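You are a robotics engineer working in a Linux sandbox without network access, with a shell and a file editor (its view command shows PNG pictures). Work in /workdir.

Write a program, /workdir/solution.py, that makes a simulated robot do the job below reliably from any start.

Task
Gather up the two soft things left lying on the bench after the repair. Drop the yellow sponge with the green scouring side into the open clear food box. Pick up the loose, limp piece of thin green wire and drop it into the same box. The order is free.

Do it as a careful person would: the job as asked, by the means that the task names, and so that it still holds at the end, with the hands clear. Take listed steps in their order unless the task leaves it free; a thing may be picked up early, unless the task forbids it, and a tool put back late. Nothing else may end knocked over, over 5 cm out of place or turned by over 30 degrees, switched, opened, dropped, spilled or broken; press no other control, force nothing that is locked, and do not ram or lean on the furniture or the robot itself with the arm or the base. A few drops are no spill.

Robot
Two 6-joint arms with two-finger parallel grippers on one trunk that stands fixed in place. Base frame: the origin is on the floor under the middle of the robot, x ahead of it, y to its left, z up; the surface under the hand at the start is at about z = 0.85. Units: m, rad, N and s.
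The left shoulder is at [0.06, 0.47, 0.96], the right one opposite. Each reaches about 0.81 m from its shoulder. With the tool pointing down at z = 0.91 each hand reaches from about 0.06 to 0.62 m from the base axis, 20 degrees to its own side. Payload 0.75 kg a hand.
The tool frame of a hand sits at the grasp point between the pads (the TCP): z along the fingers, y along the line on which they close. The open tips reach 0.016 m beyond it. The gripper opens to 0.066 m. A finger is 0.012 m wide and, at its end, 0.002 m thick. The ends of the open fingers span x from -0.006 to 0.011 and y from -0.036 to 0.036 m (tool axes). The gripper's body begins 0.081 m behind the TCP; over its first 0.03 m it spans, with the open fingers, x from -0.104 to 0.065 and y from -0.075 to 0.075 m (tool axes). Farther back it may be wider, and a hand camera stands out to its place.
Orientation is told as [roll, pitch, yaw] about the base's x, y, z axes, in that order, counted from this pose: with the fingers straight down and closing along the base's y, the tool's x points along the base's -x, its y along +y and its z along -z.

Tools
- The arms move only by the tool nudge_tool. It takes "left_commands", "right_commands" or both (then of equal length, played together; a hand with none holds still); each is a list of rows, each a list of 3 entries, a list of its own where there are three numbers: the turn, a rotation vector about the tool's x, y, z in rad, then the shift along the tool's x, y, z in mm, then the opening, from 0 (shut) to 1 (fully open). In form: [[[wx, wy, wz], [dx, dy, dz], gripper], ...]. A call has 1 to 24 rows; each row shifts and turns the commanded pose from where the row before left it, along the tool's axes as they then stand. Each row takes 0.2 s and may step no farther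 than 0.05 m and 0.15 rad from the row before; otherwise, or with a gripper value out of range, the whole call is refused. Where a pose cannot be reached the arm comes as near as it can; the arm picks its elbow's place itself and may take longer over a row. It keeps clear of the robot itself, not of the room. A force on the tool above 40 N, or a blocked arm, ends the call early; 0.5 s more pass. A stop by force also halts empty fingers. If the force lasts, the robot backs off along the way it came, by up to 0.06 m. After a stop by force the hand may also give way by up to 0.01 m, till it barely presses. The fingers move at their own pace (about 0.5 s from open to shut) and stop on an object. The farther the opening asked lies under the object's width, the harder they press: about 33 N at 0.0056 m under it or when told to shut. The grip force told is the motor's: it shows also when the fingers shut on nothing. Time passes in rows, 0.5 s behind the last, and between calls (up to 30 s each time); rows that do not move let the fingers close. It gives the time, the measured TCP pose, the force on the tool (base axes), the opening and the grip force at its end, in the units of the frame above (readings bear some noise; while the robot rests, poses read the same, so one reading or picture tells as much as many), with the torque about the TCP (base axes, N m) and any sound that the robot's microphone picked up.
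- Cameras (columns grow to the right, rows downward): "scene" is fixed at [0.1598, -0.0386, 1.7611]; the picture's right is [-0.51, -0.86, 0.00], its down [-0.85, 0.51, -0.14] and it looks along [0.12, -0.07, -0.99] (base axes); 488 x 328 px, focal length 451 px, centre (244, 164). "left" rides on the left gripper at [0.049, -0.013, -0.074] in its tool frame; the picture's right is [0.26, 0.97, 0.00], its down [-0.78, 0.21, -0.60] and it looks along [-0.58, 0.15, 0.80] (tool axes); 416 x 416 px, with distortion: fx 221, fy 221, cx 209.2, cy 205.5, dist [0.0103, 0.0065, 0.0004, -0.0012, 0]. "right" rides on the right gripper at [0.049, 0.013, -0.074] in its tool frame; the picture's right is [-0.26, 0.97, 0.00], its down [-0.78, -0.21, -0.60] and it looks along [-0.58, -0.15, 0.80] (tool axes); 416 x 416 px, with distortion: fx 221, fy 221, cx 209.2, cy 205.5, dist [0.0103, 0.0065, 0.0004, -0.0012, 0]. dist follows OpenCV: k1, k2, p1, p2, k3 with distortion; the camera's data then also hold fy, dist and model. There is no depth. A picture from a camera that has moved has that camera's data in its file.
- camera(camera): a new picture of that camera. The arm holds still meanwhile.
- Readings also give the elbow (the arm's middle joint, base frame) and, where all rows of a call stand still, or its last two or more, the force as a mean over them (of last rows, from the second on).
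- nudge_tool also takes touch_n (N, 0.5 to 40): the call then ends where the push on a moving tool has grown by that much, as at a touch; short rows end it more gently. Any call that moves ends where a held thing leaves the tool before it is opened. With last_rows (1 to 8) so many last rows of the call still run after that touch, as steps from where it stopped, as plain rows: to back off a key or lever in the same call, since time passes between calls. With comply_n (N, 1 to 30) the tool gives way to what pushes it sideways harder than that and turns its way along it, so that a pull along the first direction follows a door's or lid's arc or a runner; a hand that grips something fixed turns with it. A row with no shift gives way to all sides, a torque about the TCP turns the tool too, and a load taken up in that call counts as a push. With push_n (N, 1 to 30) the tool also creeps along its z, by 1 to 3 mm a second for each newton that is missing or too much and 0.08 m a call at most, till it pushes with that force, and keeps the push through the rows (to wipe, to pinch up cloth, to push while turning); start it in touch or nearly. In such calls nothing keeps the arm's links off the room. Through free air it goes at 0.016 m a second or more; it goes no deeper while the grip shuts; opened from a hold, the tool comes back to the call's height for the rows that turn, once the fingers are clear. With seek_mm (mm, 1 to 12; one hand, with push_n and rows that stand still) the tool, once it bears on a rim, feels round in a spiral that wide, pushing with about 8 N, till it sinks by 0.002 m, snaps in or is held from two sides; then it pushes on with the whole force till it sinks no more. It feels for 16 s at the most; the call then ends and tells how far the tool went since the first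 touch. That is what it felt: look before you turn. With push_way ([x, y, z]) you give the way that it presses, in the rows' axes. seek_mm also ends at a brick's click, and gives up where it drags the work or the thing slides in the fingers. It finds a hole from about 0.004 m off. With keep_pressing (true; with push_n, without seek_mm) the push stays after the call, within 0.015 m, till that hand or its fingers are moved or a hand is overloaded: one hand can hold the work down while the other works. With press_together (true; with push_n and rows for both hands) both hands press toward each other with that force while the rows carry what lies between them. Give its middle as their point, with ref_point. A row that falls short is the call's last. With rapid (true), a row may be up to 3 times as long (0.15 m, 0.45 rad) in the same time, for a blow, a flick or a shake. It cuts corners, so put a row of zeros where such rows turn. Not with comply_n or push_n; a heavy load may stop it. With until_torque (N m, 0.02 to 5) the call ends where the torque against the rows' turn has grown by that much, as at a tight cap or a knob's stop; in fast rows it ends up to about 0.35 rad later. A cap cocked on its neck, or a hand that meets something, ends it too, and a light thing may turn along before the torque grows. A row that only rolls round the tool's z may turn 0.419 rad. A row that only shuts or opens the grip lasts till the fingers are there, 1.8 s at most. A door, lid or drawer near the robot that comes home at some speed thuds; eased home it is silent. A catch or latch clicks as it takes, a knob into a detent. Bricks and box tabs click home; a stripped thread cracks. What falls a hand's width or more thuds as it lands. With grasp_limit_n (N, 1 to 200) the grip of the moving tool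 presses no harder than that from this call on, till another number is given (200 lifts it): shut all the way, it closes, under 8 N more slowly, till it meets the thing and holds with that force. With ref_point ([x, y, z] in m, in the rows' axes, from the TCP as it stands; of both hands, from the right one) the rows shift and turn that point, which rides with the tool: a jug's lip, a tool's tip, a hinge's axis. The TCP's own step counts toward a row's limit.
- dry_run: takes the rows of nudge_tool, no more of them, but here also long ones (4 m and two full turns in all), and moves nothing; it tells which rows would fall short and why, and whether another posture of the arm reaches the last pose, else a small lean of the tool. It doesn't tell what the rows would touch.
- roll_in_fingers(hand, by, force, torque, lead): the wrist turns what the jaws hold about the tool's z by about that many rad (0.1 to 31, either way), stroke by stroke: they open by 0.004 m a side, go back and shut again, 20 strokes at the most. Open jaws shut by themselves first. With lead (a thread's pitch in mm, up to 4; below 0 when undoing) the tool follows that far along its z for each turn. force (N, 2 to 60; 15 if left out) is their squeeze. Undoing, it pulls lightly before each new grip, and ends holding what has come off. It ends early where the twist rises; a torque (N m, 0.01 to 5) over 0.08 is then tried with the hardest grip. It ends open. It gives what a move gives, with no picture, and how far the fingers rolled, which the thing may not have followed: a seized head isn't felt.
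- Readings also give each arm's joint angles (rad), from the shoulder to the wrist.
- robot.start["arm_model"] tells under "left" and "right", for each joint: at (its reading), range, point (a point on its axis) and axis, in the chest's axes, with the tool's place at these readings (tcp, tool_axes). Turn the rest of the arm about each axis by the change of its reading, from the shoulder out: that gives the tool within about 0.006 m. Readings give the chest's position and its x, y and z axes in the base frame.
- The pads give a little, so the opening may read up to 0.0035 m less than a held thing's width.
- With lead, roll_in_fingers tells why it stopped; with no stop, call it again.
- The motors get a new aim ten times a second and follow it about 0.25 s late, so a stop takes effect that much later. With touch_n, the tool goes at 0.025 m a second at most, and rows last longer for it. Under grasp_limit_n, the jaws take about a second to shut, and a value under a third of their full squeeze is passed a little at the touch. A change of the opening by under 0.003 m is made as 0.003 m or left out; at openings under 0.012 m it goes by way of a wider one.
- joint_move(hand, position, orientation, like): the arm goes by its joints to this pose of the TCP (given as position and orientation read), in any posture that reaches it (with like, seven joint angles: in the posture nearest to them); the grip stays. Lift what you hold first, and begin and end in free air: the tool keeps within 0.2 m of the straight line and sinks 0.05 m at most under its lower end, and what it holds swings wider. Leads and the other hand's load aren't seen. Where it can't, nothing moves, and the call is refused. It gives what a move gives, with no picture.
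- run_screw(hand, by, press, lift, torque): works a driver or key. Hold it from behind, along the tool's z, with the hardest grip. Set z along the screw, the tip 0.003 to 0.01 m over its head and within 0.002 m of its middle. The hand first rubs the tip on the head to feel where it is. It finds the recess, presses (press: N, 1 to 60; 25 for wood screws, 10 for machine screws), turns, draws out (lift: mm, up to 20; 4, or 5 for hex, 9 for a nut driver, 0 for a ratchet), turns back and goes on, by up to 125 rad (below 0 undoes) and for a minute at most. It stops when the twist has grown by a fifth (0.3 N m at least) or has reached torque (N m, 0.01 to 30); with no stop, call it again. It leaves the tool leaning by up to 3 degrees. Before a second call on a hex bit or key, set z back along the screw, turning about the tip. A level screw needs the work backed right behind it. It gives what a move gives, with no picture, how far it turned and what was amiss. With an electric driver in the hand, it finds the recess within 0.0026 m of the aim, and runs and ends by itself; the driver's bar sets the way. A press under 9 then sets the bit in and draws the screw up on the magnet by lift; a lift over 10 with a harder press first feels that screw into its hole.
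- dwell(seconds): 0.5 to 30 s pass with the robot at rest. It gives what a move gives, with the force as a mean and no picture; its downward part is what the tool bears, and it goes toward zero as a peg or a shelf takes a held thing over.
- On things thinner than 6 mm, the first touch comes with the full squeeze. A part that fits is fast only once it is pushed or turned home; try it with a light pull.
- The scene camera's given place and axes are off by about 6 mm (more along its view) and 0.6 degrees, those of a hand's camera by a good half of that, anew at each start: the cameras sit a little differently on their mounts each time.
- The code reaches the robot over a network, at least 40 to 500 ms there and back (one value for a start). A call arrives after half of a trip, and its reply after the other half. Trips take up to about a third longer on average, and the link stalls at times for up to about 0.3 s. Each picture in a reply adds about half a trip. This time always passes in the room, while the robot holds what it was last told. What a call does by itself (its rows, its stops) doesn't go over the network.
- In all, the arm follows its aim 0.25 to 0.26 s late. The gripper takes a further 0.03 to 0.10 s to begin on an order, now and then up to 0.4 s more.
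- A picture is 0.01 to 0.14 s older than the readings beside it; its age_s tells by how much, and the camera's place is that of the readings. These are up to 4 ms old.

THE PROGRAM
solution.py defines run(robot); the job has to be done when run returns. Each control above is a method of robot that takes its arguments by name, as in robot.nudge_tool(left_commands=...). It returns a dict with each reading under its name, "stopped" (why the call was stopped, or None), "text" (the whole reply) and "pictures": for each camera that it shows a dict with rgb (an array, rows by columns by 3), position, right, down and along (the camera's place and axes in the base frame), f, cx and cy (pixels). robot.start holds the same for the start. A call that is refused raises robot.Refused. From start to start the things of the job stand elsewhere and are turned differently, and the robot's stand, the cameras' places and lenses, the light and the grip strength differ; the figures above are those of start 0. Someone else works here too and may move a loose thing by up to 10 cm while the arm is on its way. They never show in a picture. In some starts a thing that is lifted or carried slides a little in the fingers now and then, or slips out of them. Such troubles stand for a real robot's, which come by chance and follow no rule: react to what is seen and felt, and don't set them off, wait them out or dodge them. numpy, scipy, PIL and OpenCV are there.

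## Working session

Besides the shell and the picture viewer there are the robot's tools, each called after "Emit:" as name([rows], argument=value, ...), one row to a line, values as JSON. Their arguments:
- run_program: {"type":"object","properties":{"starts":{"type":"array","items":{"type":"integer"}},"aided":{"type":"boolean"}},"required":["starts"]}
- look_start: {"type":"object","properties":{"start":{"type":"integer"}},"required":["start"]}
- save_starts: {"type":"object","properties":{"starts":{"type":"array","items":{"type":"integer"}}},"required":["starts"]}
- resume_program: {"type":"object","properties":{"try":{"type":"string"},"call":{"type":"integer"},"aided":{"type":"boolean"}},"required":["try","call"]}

Start 0 reads:
time_s: 0.0
left_position: [0.2835, 0.0624, 1.0965]
left_orientation: [0.01, 0.007, -0.002]
left_ft_force: [-0.6, 0.9, -0.6]
left_moment: [-0.11, -0.01, -0.04]
left_finger_gap: 0.066
left_grasp_force: 0.0
left_joint angles: [1.068, 0.438, 0.0, 0.827, 0.002, 1.888, 1.066]
left_elbow: [0.147, 0.311, 1.2062]
right_position: [0.3193, -0.2705, 1.098]
right_orientation: [-0.003, 0.007, 0.002]
right_ft_force: [-0.1, -0.1, -0.4]
right_moment: [0.04, -0.09, 0.01]
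right_finger_gap: 0.066
right_grasp_force: 0.0
right_joint angles: [0.654, -0.094, 0.0, 1.553, 0.002, 1.693, 0.653]
right_elbow: [0.0842, -0.4512, 1.264]
chest position: [-0.0, -0.0001, 0.9603]
chest axes: [[1.0, 0.0, 0.0], [0.0, 1.0, 0.0], [0.0, 0.0, 1.0]]
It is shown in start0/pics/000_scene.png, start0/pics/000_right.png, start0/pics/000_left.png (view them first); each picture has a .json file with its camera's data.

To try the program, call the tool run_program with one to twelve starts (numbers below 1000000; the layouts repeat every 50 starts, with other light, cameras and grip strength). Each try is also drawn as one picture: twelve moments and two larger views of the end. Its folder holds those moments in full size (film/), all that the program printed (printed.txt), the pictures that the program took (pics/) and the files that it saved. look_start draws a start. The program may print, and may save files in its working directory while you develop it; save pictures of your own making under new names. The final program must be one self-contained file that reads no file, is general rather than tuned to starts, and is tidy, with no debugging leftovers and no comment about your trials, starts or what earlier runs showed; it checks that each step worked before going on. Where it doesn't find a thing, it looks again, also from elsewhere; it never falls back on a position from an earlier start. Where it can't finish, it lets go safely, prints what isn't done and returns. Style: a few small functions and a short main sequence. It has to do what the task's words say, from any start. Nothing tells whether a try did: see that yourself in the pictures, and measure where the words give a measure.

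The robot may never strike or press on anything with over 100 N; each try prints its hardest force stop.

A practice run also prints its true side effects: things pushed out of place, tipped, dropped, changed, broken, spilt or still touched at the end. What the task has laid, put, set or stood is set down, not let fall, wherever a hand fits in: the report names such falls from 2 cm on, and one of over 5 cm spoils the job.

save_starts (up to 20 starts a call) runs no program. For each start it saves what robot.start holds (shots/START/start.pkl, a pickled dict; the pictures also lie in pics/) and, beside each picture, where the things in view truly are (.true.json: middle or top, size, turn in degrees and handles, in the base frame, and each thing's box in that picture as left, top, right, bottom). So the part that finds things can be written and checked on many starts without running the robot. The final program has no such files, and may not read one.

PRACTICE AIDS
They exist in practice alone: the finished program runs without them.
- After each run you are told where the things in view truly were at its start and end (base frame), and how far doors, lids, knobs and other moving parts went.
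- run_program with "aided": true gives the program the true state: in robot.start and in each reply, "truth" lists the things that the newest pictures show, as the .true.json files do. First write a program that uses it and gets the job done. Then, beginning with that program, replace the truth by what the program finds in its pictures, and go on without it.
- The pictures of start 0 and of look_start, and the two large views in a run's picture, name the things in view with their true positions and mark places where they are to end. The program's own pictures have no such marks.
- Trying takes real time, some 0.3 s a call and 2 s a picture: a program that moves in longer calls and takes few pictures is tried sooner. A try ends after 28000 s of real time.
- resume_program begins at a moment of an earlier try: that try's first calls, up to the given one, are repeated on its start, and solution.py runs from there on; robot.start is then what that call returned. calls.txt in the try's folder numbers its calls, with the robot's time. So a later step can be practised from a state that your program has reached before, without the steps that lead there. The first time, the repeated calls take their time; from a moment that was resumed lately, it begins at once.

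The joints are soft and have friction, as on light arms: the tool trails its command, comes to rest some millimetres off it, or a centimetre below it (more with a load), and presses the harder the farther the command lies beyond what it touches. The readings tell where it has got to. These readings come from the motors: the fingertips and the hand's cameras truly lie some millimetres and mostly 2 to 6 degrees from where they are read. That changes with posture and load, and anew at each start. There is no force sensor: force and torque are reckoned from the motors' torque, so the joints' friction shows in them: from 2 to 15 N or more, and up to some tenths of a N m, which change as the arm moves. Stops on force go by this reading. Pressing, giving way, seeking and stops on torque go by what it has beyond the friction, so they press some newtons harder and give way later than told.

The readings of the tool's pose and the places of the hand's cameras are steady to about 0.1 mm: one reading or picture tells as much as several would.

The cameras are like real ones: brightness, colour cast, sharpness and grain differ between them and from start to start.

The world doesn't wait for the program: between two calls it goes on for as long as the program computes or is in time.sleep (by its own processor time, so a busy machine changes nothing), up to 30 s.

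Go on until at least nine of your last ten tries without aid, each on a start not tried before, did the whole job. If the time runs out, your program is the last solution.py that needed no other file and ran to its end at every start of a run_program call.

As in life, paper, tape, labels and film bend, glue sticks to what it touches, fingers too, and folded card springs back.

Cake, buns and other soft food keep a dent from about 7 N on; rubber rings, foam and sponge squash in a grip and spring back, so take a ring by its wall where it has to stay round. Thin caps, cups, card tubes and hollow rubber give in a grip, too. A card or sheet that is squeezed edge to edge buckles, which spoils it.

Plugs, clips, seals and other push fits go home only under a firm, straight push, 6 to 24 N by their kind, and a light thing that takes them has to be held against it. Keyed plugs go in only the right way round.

```bash
cd /workdir; ls -laR . | head -50; cat start0/pics/*.json; nproc; python3 -V; python3 -c "import cv2, scipy, numpy; print(cv2.__version__, scipy.__version__, numpy.__version__)"; pip list 2>/dev/null
```

```text
.:
total 16
drwxr-xr-x  4 agent agent 4096 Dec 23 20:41 .
drwxr-xr-x 22 root  root  4096 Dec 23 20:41 ..
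drwxr-xr-x  2 agent agent 4096 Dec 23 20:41 pics
drwxr-xr-x  3 agent agent 4096 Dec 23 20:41 start0

./pics:
total 8
drwxr-xr-x 2 agent agent 4096 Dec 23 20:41 .
drwxr-xr-x 4 agent agent 4096 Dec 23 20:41 ..

./start0:
total 12
drwxr-xr-x 3 agent agent 4096 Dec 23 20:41 .
drwxr-xr-x 4 agent agent 4096 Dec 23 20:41 ..
drwxr-xr-x 2 agent agent 4096 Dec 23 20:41 pics

./start0/pics:
total 696
drwxr-xr-x 2 agent agent   4096 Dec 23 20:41 .
drwxr-xr-x 3 agent agent   4096 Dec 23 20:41 ..
-rw-r--r-- 1 agent agent    274 Jan  1  1970 000_left.json
-rw-r--r-- 1 agent agent 213646 Jan  1  1970 000_left.png
-rw-r--r-- 1 agent agent    276 Jan  1  1970 000_right.json
-rw-r--r-- 1 agent agent 221839 Jan  1  1970 000_right.png
-rw-r--r-- 1 agent agent    200 Jan  1  1970 000_scene.json
-rw-r--r-- 1 agent agent 247091 Jan  1  1970 000_scene.png
{"position": [0.2357, 0.049, 1.1703], "right": [-0.255, 0.9669, 0.0106], "down": [0.7792, 0.1989, 0.5944], "along": [0.5726, 0.1598, -0.8041], "f": 221.0, "cx": 209.2, "cy": 205.5, "fy": 221.0, "dist": [0.0103, 0.0065, 0.0004, -0.0012, 0], "model": "radial", "age_s": 0.043}{"position": [0.2713, -0.2567, 1.1729], "right": [0.2546, 0.967, -0.0069], "down": [0.7797, -0.201, 0.593], "along": [0.5721, -0.1563, -0.8052], "f": 221.0, "cx": 209.2, "cy": 205.5, "fy": 221.0, "dist": [0.0103, 0.0065, 0.0004, -0.0012, 0], "model": "radial", "age_s": 0.033}{"position": [0.1598, -0.0386, 1.7611], "right": [-0.5105, -0.8599, 0.0], "down": [-0.8512, 0.5053, -0.1423], "along": [0.1224, -0.0726, -0.9898], "f": 450.6, "cx": 244.0, "cy": 164.0, "age_s": 0.023}2
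Python 3.13.15
4.12.0 1.16.1 2.3.5
```

View /workdir/start0/pics/000_scene.png

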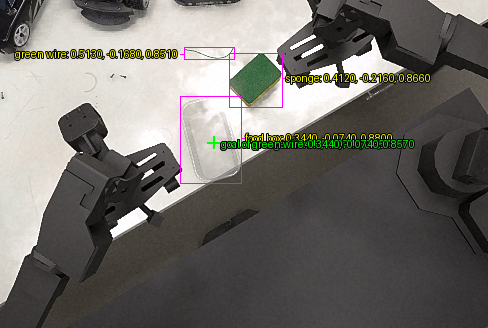

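View /workdir/start0/pics/000_right.png

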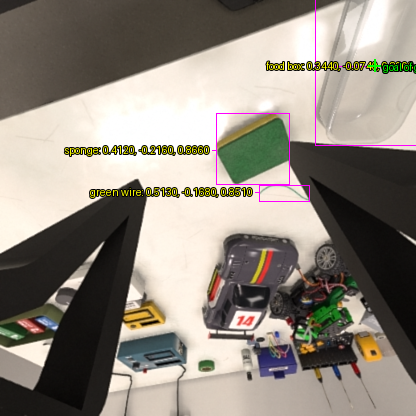

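View /workdir/start0/pics/000_left.png

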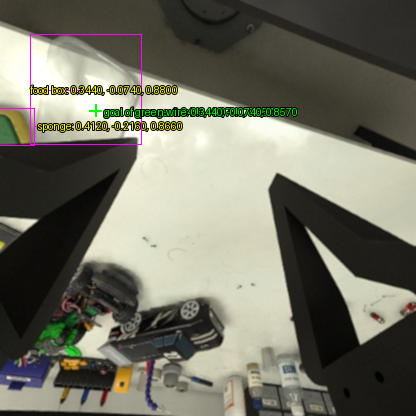

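Emit:
save_starts(starts=[0,1,2,3,4,5,6,7,8,9,10,11,12,13,14,15,16,17,18,19])

```text
shots/0: start.pkl, pics/000_scene.true.json, pics/000_right.true.json, pics/000_left.true.json
shots/1: start.pkl, pics/000_scene.true.json, pics/000_right.true.json, pics/000_left.true.json
shots/2: start.pkl, pics/000_scene.true.json, pics/000_right.true.json, pics/000_left.true.json
shots/3: start.pkl, pics/000_scene.true.json, pics/000_right.true.json, pics/000_left.true.json
shots/4: start.pkl, pics/000_scene.true.json, pics/000_right.true.json, pics/000_left.true.json
shots/5: start.pkl, pics/000_scene.true.json, pics/000_right.true.json, pics/000_left.true.json
shots/6: start.pkl, pics/000_scene.true.json, pics/000_right.true.json, pics/000_left.true.json
shots/7: start.pkl, pics/000_scene.true.json, pics/000_right.true.json, pics/000_left.true.json
shots/8: start.pkl, pics/000_scene.true.json, pics/000_right.true.json, pics/000_left.true.json
shots/9: start.pkl, pics/000_scene.true.json, pics/000_right.true.json, pics/000_left.true.json
shots/10: start.pkl, pics/000_scene.true.json, pics/000_right.true.json, pics/000_left.true.json
shots/11: start.pkl, pics/000_scene.true.json, pics/000_right.true.json, pics/000_left.true.json
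shots/12: start.pkl, pics/000_scene.true.json, pics/000_right.true.json, pics/000_left.true.json
shots/13: start.pkl, pics/000_scene.true.json, pics/000_right.true.json, pics/000_left.true.json
shots/14: start.pkl, pics/000_scene.true.json, pics/000_right.true.json, pics/000_left.true.json
shots/15: start.pkl, pics/000_scene.true.json, pics/000_right.true.json, pics/000_left.true.json
shots/16: start.pkl, pics/000_scene.true.json, pics/000_right.true.json, pics/000_left.true.json
shots/17: start.pkl, pics/000_scene.true.json, pics/000_right.true.json, pics/000_left.true.json
shots/18: start.pkl, pics/000_scene.true.json, pics/000_right.true.json, pics/000_left.true.json
shots/19: start.pkl, pics/000_scene.true.json, pics/000_right.true.json, pics/000_left.true.json
```

Emit:
save_starts(starts=[20,21,22,23,24,25,26,27,28,29,30,31,32,33,34])

```text
shots/20: start.pkl, pics/000_scene.true.json, pics/000_right.true.json, pics/000_left.true.json
shots/21: start.pkl, pics/000_scene.true.json, pics/000_right.true.json, pics/000_left.true.json
shots/22: start.pkl, pics/000_scene.true.json, pics/000_right.true.json, pics/000_left.true.json
shots/23: start.pkl, pics/000_scene.true.json, pics/000_right.true.json, pics/000_left.true.json
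shots/24: start.pkl, pics/000_scene.true.json, pics/000_right.true.json, pics/000_left.true.json
shots/25: start.pkl, pics/000_scene.true.json, pics/000_right.true.json, pics/000_left.true.json
shots/26: start.pkl, pics/000_scene.true.json, pics/000_right.true.json, pics/000_left.true.json
shots/27: start.pkl, pics/000_scene.true.json, pics/000_right.true.json, pics/000_left.true.json
shots/28: start.pkl, pics/000_scene.true.json, pics/000_right.true.json, pics/000_left.true.json
shots/29: start.pkl, pics/000_scene.true.json, pics/000_right.true.json, pics/000_left.true.json
shots/30: start.pkl, pics/000_scene.true.json, pics/000_right.true.json, pics/000_left.true.json
shots/31: start.pkl, pics/000_scene.true.json, pics/000_right.true.json, pics/000_left.true.json
shots/32: start.pkl, pics/000_scene.true.json, pics/000_right.true.json, pics/000_left.true.json
shots/33: start.pkl, pics/000_scene.true.json, pics/000_right.true.json, pics/000_left.true.json
shots/34: start.pkl, pics/000_scene.true.json, pics/000_right.true.json, pics/000_left.true.json
```

```bash
cd /workdir; ls -R shots/0; cat shots/0/pics/*.true.json; python3 -c "
import pickle
d=pickle.load(open('shots/0/start.pkl','rb'))
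for k,v in d.items():
    if k=='pictures':
        for c,p in v.items(): print(c,{a:(b.shape if a=='rgb' else b) for a,b in p.items()})
    else: print(k,':',v)
"
```

```text
shots/0:
pics
start.pkl

shots/0/pics:
000_left.json
000_left.png
000_left.true.json
000_right.json
000_right.png
000_right.true.json
000_scene.json
000_scene.png
000_scene.true.json
{"time_s": 0.0, "things": [{"name": "sponge", "centre": [0.412, -0.216, 0.866], "corners": [[0.451, -0.253, 0.853], [0.432, -0.166, 0.853], [0.373, -0.179, 0.853], [0.392, -0.266, 0.867]], "top_z": 0.882, "box": [-4, 108, 34, 145]}, {"name": "food box", "centre": [0.344, -0.074, 0.88], "size": [0.162, 0.09, 0.061], "yaw": -15.0, "tilt": 0, "foot_top_z": [0.85, 0.911], "box": [30, 34, 141, 144]}, {"name": "green wire", "centre": [0.513, -0.168, 0.851], "corners": [[0.551, -0.125, 0.851], [0.551, -0.125, 0.851], [0.493, -0.202, 0.851], [0.502, -0.217, 0.851]], "top_z": 0.851}]}{"time_s": 0.0, "things": [{"name": "sponge", "centre": [0.412, -0.216, 0.866], "corners": [[0.451, -0.253, 0.853], [0.432, -0.166, 0.853], [0.373, -0.179, 0.853], [0.392, -0.266, 0.867]], "top_z": 0.882, "box": [216, 113, 289, 184]}, {"name": "food box", "centre": [0.344, -0.074, 0.88], "size": [0.162, 0.09, 0.061], "yaw": -15.0, "tilt": 0, "foot_top_z": [0.85, 0.911], "box": [315, -10, 425, 145]}, {"name": "green wire", "centre": [0.513, -0.168, 0.851], "corners": [[0.551, -0.125, 0.851], [0.551, -0.125, 0.851], [0.493, -0.202, 0.851], [0.502, -0.217, 0.851]], "top_z": 0.851, "box": [259, 185, 309, 201]}]}{"time_s": 0.0, "things": [{"name": "sponge", "centre": [0.412, -0.216, 0.866], "corners": [[0.451, -0.253, 0.853], [0.432, -0.166, 0.853], [0.373, -0.179, 0.853], [0.392, -0.266, 0.867]], "top_z": 0.882, "box": [229, 53, 282, 107]}, {"name": "food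 box", "centre": [0.344, -0.074, 0.88], "size": [0.162, 0.09, 0.061], "yaw": -15.0, "tilt": 0, "foot_top_z": [0.85, 0.911], "box": [180, 96, 241, 183]}, {"name": "green wire", "centre": [0.513, -0.168, 0.851], "corners": [[0.551, -0.125, 0.851], [0.551, -0.125, 0.851], [0.493, -0.202, 0.851], [0.502, -0.217, 0.851]], "top_z": 0.851, "box": [184, 47, 234, 59]}]}stopped : None
text : time_s: 0.0
left_position: [0.2835, 0.0624, 1.0965]
left_orientation: [0.01, 0.007, -0.002]
left_ft_force: [-0.6, 0.9, -0.6]
left_moment: [-0.11, -0.01, -0.04]
left_finger_gap: 0.066
left_grasp_force: 0.0
left_joint angles: [1.068, 0.438, 0.0, 0.827, 0.002, 1.888, 1.066]
left_elbow: [0.147, 0.311, 1.2062]
right_position: [0.3193, -0.2705, 1.098]
right_orientation: [-0.003, 0.007, 0.002]
right_ft_force: [-0.1, -0.1, -0.4]
right_moment: [0.04, -0.09, 0.01]
right_finger_gap: 0.066
right_grasp_force: 0.0
right_joint angles: [0.654, -0.094, 0.0, 1.553, 0.002, 1.693, 0.653]
right_elbow: [0.0842, -0.4512, 1.264]
chest position: [-0.0, -0.0001, 0.9603]
chest axes: [[1.0, 0.0, 0.0], [0.0, 1.0, 0.0], [0.0, 0.0, 1.0]]
time_s : 0.0
left_position : [0.2835, 0.0624, 1.0965]
left_orientation : [0.01, 0.007, -0.002]
left_ft_force : [-0.6, 0.9, -0.6]
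left_moment : [-0.11, -0.01, -0.04]
left_finger_gap : 0.066
left_grasp_force : 0.0
left_joint angles : [1.068, 0.438, 0.0, 0.827, 0.002, 1.888, 1.066]
left_elbow : [0.147, 0.311, 1.2062]
right_position : [0.3193, -0.2705, 1.098]
right_orientation : [-0.003, 0.007, 0.002]
right_ft_force : [-0.1, -0.1, -0.4]
right_moment : [0.04, -0.09, 0.01]
right_finger_gap : 0.066
right_grasp_force : 0.0
right_joint angles : [0.654, -0.094, 0.0, 1.553, 0.002, 1.693, 0.653]
right_elbow : [0.0842, -0.4512, 1.264]
chest position : [-0.0, -0.0001, 0.9603]
chest axes : [[1.0, 0.0, 0.0], [0.0, 1.0, 0.0], [0.0, 0.0, 1.0]]
scene {'position': array([ 0.1598, -0.0386,  1.7611]), 'right': array([-0.5105, -0.8599,  0.    ]), 'down': array([-0.8512,  0.5053, -0.1423]), 'along': array([ 0.1224, -0.0726, -0.9898]), 'f': 450.6, 'cx': 244.0, 'cy': 164.0, 'age_s': 0.023, 'rgb': (328, 488, 3)}
right {'position': array([ 0.2713, -0.2567,  1.1729]), 'right': array([ 0.2546,  0.967 , -0.0069]), 'down': array([ 0.7797, -0.201 ,  0.593 ]), 'along': array([ 0.5721, -0.1563, -0.8052]), 'f': 221.0, 'cx': 209.2, 'cy': 205.5, 'fy': 221.0, 'dist': array([ 0.0103,  0.0065,  0.0004, -0.0012,  0.    ]), 'model': 'radial', 'age_s': 0.033, 'rgb': (416, 416, 3)}
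left {'position': array([0.2357, 0.049 , 1.1703]), 'right': array([-0.255 ,  0.9669,  0.0106]), 'down': array([0.7792, 0.1989, 0.5944]), 'along': array([ 0.5726,  0.1598, -0.8041]), 'f': 221.0, 'cx': 209.2, 'cy': 205.5, 'fy': 221.0, 'dist': array([ 0.0103,  0.0065,  0.0004, -0.0012,  0.    ]), 'model': 'radial', 'age_s': 0.043, 'rgb': (416, 416, 3)}
arm_model : {'left': {'at': [1.06884, 0.43878, 0.0, 0.82781, 0.00175, 1.88827, 1.06727], 'range': [[-3.05433, 3.05433], [-1.81514, 1.22173], [0.0, 0.0], [0.03491, 3.10669], [-3.05433, 3.05433], [-1.8326, 2.19911], [-3.05433, 3.05433]], 'point': [[0.06, 0.47, -0.048], [0.06, 0.47, 0.0], [0.06, 0.47, 0.0], [0.1473, 0.311, 0.2463], [0.2391, 0.1438, 0.3062], [0.285, 0.0601, 0.3362], [0.2842, 0.0612, 0.2315]], 'axis': [[0.0, 0.0, -1.0], [0.8766, 0.4812, 0.0], [0.0, 0.0, 0.0], [0.8766, 0.4812, 0.0], [-0.459, 0.8364, -0.2996], [0.8769, 0.4807, -0.0017], [0.0078, -0.0107, 0.9999]], 'slides': [False, False, False, False, False, False, False], 'tcp': [0.2835, 0.0623, 0.1365], 'tool_axes': [[-1.0, 0.0013, 0.007], [0.0014, 0.9999, 0.0107], [-0.007, 0.0107, -0.9999]]}, 'right': {'at': [0.65502, -0.09495, 0.0, 1.55352, 0.00192, 1.69227, 0.65293], 'range': [[-3.05433, 3.05433], [-1.81514, 1.22173], [0.0, 0.0], [0.03491, 3.10669], [-3.05433, 3.05433], [-1.8326, 2.19911], [-3.05433, 3.05433]], 'point': [[0.06, -0.47, -0.0481], [0.06, -0.47, 0.0], [0.06, -0.47, 0.0], [0.0845, -0.4512, 0.3043], [0.2421, -0.3301, 0.3267], [0.3209, -0.2696, 0.3379], [0.32, -0.2701, 0.2331]], 'axis': [[0.0, 0.0, 1.0], [-0.6091, 0.7931, 0.0], [0.0, 0.0, 0.0], [-0.6091, 0.7931, 0.0], [0.7881, 0.6053, 0.1119], [-0.6093, 0.7929, 0.0019], [-0.0086, -0.0043, -1.0]], 'slides': [False, False, False, False, False, False, False], 'tcp': [0.3193, -0.2705, 0.1381], 'tool_axes':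 [[-1.0, -0.0014, 0.0078], [-0.0014, 1.0, -0.0042], [-0.0078, -0.0043, -1.0]]}}
```

```bash
cd /workdir; mkdir -p dev view; cat > dev/common.py <<'E'
import pickle, json, numpy as np, cv2, os, glob
def load(s): return pickle.load(open(f'/workdir/shots/{s}/start.pkl','rb'))
def truth(s):
    T={}
    for c in ('scene','right','left'):
        for t in json.load(open(f'/workdir/shots/{s}/pics/000_{c}.true.json'))['things']:
            T.setdefault(t['name'],t)
    return T
def save(name,rgb): cv2.imwrite('/workdir/view/'+name, np.ascontiguousarray(rgb[...,::-1]))
def grid(ims,n):
    h=max(i.shape[0] for i in ims); w=max(i.shape[1] for i in ims)
    ims=[np.pad(i,((0,h-i.shape[0]),(0,w-i.shape[1]),(0,0))) for i in ims]
    while len(ims)%n: ims.append(np.zeros_like(ims[0]))
    return np.vstack([np.hstack(ims[i:i+n]) for i in range(0,len(ims),n)])
def label(im,t):
    im=np.ascontiguousarray(im).copy(); cv2.putText(im,str(t),(4,16),0,0.55,(255,0,255),2); return im
E
cd dev; python3 -c "
from common import *
for s in range(35):
    d=load(s);T=truth(s)
    sp=T.get('sponge');b=T.get('food box');w=T.get('green wire')
    c=np.array(sp['corners']); 
    print(s,'L',np.round(d['left_position'],2),'R',np.round(d['right_position'],2),'| sp',sp['centre'],sp['top_z'],np.round([np.linalg.norm((c[0]-c[1])[:2]),np.linalg.norm((c[1]-c[2])[:2])],3),'| box',b['centre'],b['size'],b['yaw'],'| w',w and w['centre'], list(T)[3:])
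for k in range(3):
    save(f'scenes{k}.png',grid([label(load(s)['pictures']['scene']['rgb'],s) for s in range(12*k,min(35,12*k+12))],3))
"
```

```text
0 L [0.28 0.06 1.1 ] R [ 0.32 -0.27  1.1 ] | sp [0.412, -0.216, 0.866] 0.882 [0.089 0.06 ] | box [0.344, -0.074, 0.88] [0.162, 0.09, 0.061] -15.0 | w [0.513, -0.168, 0.851] []
1 L [0.27 0.11 1.1 ] R [ 0.31 -0.18  1.1 ] | sp [0.394, -0.33, 0.866] 0.882 [0.089 0.061] | box [0.381, -0.017, 0.88] [0.162, 0.09, 0.061] 140.0 | w [0.513, -0.218, 0.851] ['front left wheel']
2 L [0.31 0.16 1.1 ] R [ 0.28 -0.09  1.1 ] | sp [0.357, -0.137, 0.866] 0.882 [0.089 0.06 ] | box [0.471, 0.025, 0.88] [0.162, 0.09, 0.061] 51.0 | w [0.563, -0.118, 0.851] []
3 L [0.28 0.09 1.1 ] R [ 0.31 -0.17  1.14] | sp [0.478, -0.358, 0.866] 0.882 [0.059 0.091] | box [0.436, -0.038, 0.88] [0.162, 0.09, 0.061] 5.0 | w [0.513, -0.168, 0.851] []
4 L [0.3  0.18 1.1 ] R [ 0.27 -0.1   1.1 ] | sp [0.326, -0.251, 0.866] 0.882 [0.09 0.06] | box [0.46, 0.059, 0.88] [0.162, 0.09, 0.061] 150.0 | w [0.513, -0.068, 0.851] []
5 L [0.27 0.11 1.1 ] R [ 0.3  -0.19  1.13] | sp [0.426, -0.361, 0.866] 0.882 [0.089 0.06 ] | box [0.385, -0.027, 0.88] [0.162, 0.09, 0.061] -146.0 | w [0.513, -0.218, 0.851] []
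6 L [0.3  0.19 1.1 ] R [ 0.28 -0.08  1.1 ] | sp [0.486, -0.276, 0.866] 0.882 [0.06 0.09] | box [0.427, 0.036, 0.88] [0.162, 0.09, 0.061] -153.0 | w [0.563, -0.168, 0.851] []
7 L [0.27 0.11 1.1 ] R [ 0.27 -0.12  1.1 ] | sp [0.471, -0.352, 0.866] 0.882 [0.06 0.09] | box [0.443, -0.02, 0.88] [0.162, 0.09, 0.061] 74.0 | w [0.563, -0.218, 0.851] []
8 L [0.3 0.2 1.1] R [ 0.28 -0.07  1.1 ] | sp [0.402, -0.213, 0.866] 0.882 [0.089 0.06 ] | box [0.373, 0.035, 0.88] [0.162, 0.09, 0.061] 124.0 | w [0.513, -0.118, 0.851] []
9 L [0.31 0.28 1.16] R [ 0.3  -0.47  1.16] | sp [0.421, -0.337, 0.866] 0.882 [0.059 0.089] | box [0.381, 0.115, 0.88] [0.162, 0.09, 0.061] -81.0 | w [0.563, -0.118, 0.851] ['throttle slider', 'transmitter power switch']
10 L [0.34 0.24 1.1 ] R [ 0.28 -0.07  1.1 ] | sp [0.368, -0.311, 0.866] 0.882 [0.09 0.06] | box [0.375, 0.056, 0.88] [0.162, 0.09, 0.061] 32.0 | w [0.513, -0.118, 0.851] []
11 L [0.4  0.47 1.11] R [ 0.29 -0.21  1.12] | sp [0.498, -0.34, 0.866] 0.882 [0.089 0.059] | box [0.381, -0.115, 0.88] [0.162, 0.09, 0.061] -89.0 | w [0.513, -0.218, 0.851] ['used cable tie', 'spare shock absorber', 'car stand', 'spare wheel']
12 L [0.28 0.08 1.1 ] R [ 0.31 -0.73  1.08] | sp [0.448, -0.282, 0.866] 0.882 [0.059 0.089] | box [0.351, -0.019, 0.88] [0.162, 0.09, 0.061] -124.0 | w [0.463, -0.168, 0.851] ['marker cone', 'steering wheel', 'transmitter power switch', 'throttle slider', 'radio transmitter', 'battery pack', 'steel battery tray']
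13 L [0.26 0.14 1.13] R [ 0.27 -0.11  1.1 ] | sp [0.396, -0.332, 0.866] 0.882 [0.059 0.09 ] | box [0.369, 0.021, 0.88] [0.162, 0.09, 0.061] -90.0 | w [0.513, -0.168, 0.851] []
14 L [0.28 0.06 1.1 ] R [ 0.27 -0.12  1.1 ] | sp [0.321, -0.31, 0.866] 0.882 [0.089 0.059] | box [0.379, -0.036, 0.88] [0.162, 0.09, 0.061] -148.0 | w [0.513, -0.168, 0.851] []
15 L [0.28 0.08 1.1 ] R [ 0.26 -0.12  1.1 ] | sp [0.318, -0.284, 0.866] 0.882 [0.059 0.089] | box [0.389, -0.01, 0.88] [0.162, 0.09, 0.061] -127.0 | w [0.513, -0.118, 0.851] []
16 L [0.26 0.13 1.1 ] R [ 0.28 -0.09  1.13] | sp [0.562, -0.335, 0.866] 0.882 [0.059 0.089] | box [0.518, 0.024, 0.88] [0.162, 0.09, 0.061] -172.0 | w [0.563, -0.218, 0.851] []
17 L [0.34 0.24 1.1 ] R [ 0.29 -0.03  1.1 ] | sp [0.332, -0.184, 0.866] 0.882 [0.06 0.09] | box [0.391, 0.098, 0.88] [0.162, 0.09, 0.061] -14.0 | w [0.513, -0.118, 0.851] []
18 L [0.31 0.18 1.1 ] R [ 0.28 -0.07  1.1 ] | sp [0.343, -0.278, 0.866] 0.882 [0.06 0.09] | box [0.303, 0.042, 0.88] [0.162, 0.09, 0.061] -151.0 | w [0.463, -0.168, 0.851] ['front left wheel', 'pickup wheel', 'suspension arm']
19 L [0.28 0.22 1.14] R [ 0.28 -0.06  1.1 ] | sp [0.43, -0.369, 0.866] 0.882 [0.06 0.09] | box [0.432, 0.081, 0.88] [0.162, 0.09, 0.061] -24.0 | w [0.513, -0.168, 0.851] []
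20 L [0.39 0.37 1.1 ] R [ 0.3  -0.47  1.16] | sp [0.391, -0.209, 0.866] 0.882 [0.09 0.06] | box [0.366, 0.138, 0.88] [0.162, 0.09, 0.061] 129.0 | w None ['car stand', 'transmitter power switch', 'steering wheel', 'pickup wheel', 'radio transmitter']
21 L [0.26 0.12 1.1 ] R [ 0.27 -0.11  1.1 ] | sp [0.33, -0.28, 0.866] 0.882 [0.09 0.06] | box [0.368, 0.002, 0.88] [0.162, 0.09, 0.061] 3.0 | w [0.513, -0.168, 0.851] []
22 L [0.28 0.09 1.1 ] R [ 0.31 -0.17  1.1 ] | sp [0.378, -0.212, 0.866] 0.882 [0.089 0.06 ] | box [0.51, -0.019, 0.88] [0.162, 0.09, 0.061] -116.0 | w [0.563, -0.168, 0.851] []
23 L [0.27 0.1  1.13] R [ 0.31 -0.18  1.1 ] | sp [0.392, -0.338, 0.866] 0.882 [0.089 0.06 ] | box [0.464, -0.025, 0.88] [0.162, 0.09, 0.061] -167.0 | w [0.563, -0.168, 0.851] []
24 L [0.3  0.47 1.16] R [ 0.29 -0.4   1.17] | sp [0.474, -0.37, 0.866] 0.882 [0.09 0.06] | box [0.39, -0.216, 0.88] [0.162, 0.09, 0.061] -88.0 | w None []
25 L [0.31 0.17 1.1 ] R [ 0.27 -0.11  1.1 ] | sp [0.392, -0.321, 0.866] 0.882 [0.089 0.059] | box [0.514, 0.012, 0.88] [0.162, 0.09, 0.061] -179.0 | w [0.563, -0.168, 0.851] []
26 L [0.31 0.17 1.1 ] R [ 0.27 -0.11  1.1 ] | sp [0.374, -0.294, 0.866] 0.882 [0.06 0.09] | box [0.416, 0.024, 0.88] [0.162, 0.09, 0.061] 53.0 | w [0.563, -0.118, 0.851] []
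27 L [0.26 0.12 1.1 ] R [ 0.26 -0.13  1.1 ] | sp [0.334, -0.2, 0.866] 0.882 [0.09 0.06] | box [0.465, -0.017, 0.88] [0.162, 0.09, 0.061] -49.0 | w [0.513, -0.168, 0.851] []
28 L [0.31 0.16 1.12] R [ 0.27 -0.1   1.1 ] | sp [0.322, -0.274, 0.866] 0.882 [0.089 0.06 ] | box [0.313, 0.02, 0.88] [0.162, 0.09, 0.061] 109.0 | w [0.463, -0.218, 0.851] ['front left wheel', 'suspension arm']
29 L [0.33 0.26 1.1 ] R [ 0.28 -0.06  1.1 ] | sp [0.361, -0.249, 0.866] 0.882 [0.059 0.089] | box [0.432, 0.092, 0.88] [0.162, 0.09, 0.061] -70.0 | w [0.513, -0.118, 0.851] []
30 L [0.26 0.13 1.1 ] R [ 0.27 -0.11  1.1 ] | sp [0.48, -0.333, 0.866] 0.882 [0.06  0.089] | box [0.485, -0.004, 0.88] [0.162, 0.09, 0.061] 11.0 | w [0.563, -0.118, 0.851] []
31 L [0.26 0.12 1.1 ] R [ 0.27 -0.11  1.1 ] | sp [0.457, -0.215, 0.866] 0.882 [0.06 0.09] | box [0.331, -0.008, 0.88] [0.162, 0.09, 0.061] 125.0 | w [0.463, -0.118, 0.851] ['front left wheel']
32 L [0.3  0.47 1.15] R [ 0.35 -0.39  1.16] | sp [0.382, -0.412, 0.866] 0.882 [0.06  0.089] | box [0.456, -0.178, 0.88] [0.162, 0.09, 0.061] 109.0 | w None []
33 L [0.28 0.09 1.1 ] R [ 0.34 -0.24  1.1 ] | sp [0.435, -0.463, 0.866] 0.882 [0.089 0.06 ] | box [0.358, -0.047, 0.88] [0.162, 0.09, 0.061] 62.0 | w [0.513, -0.268, 0.851] ['front left wheel', 'suspension arm', 'servo lead']
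34 L [0.27 0.11 1.1 ] R [ 0.27 -0.11  1.1 ] | sp [0.381, -0.312, 0.866] 0.882 [0.06  0.089] | box [0.517, -0.023, 0.88] [0.162, 0.09, 0.061] -122.0 | w [0.563, -0.168, 0.851] []
```

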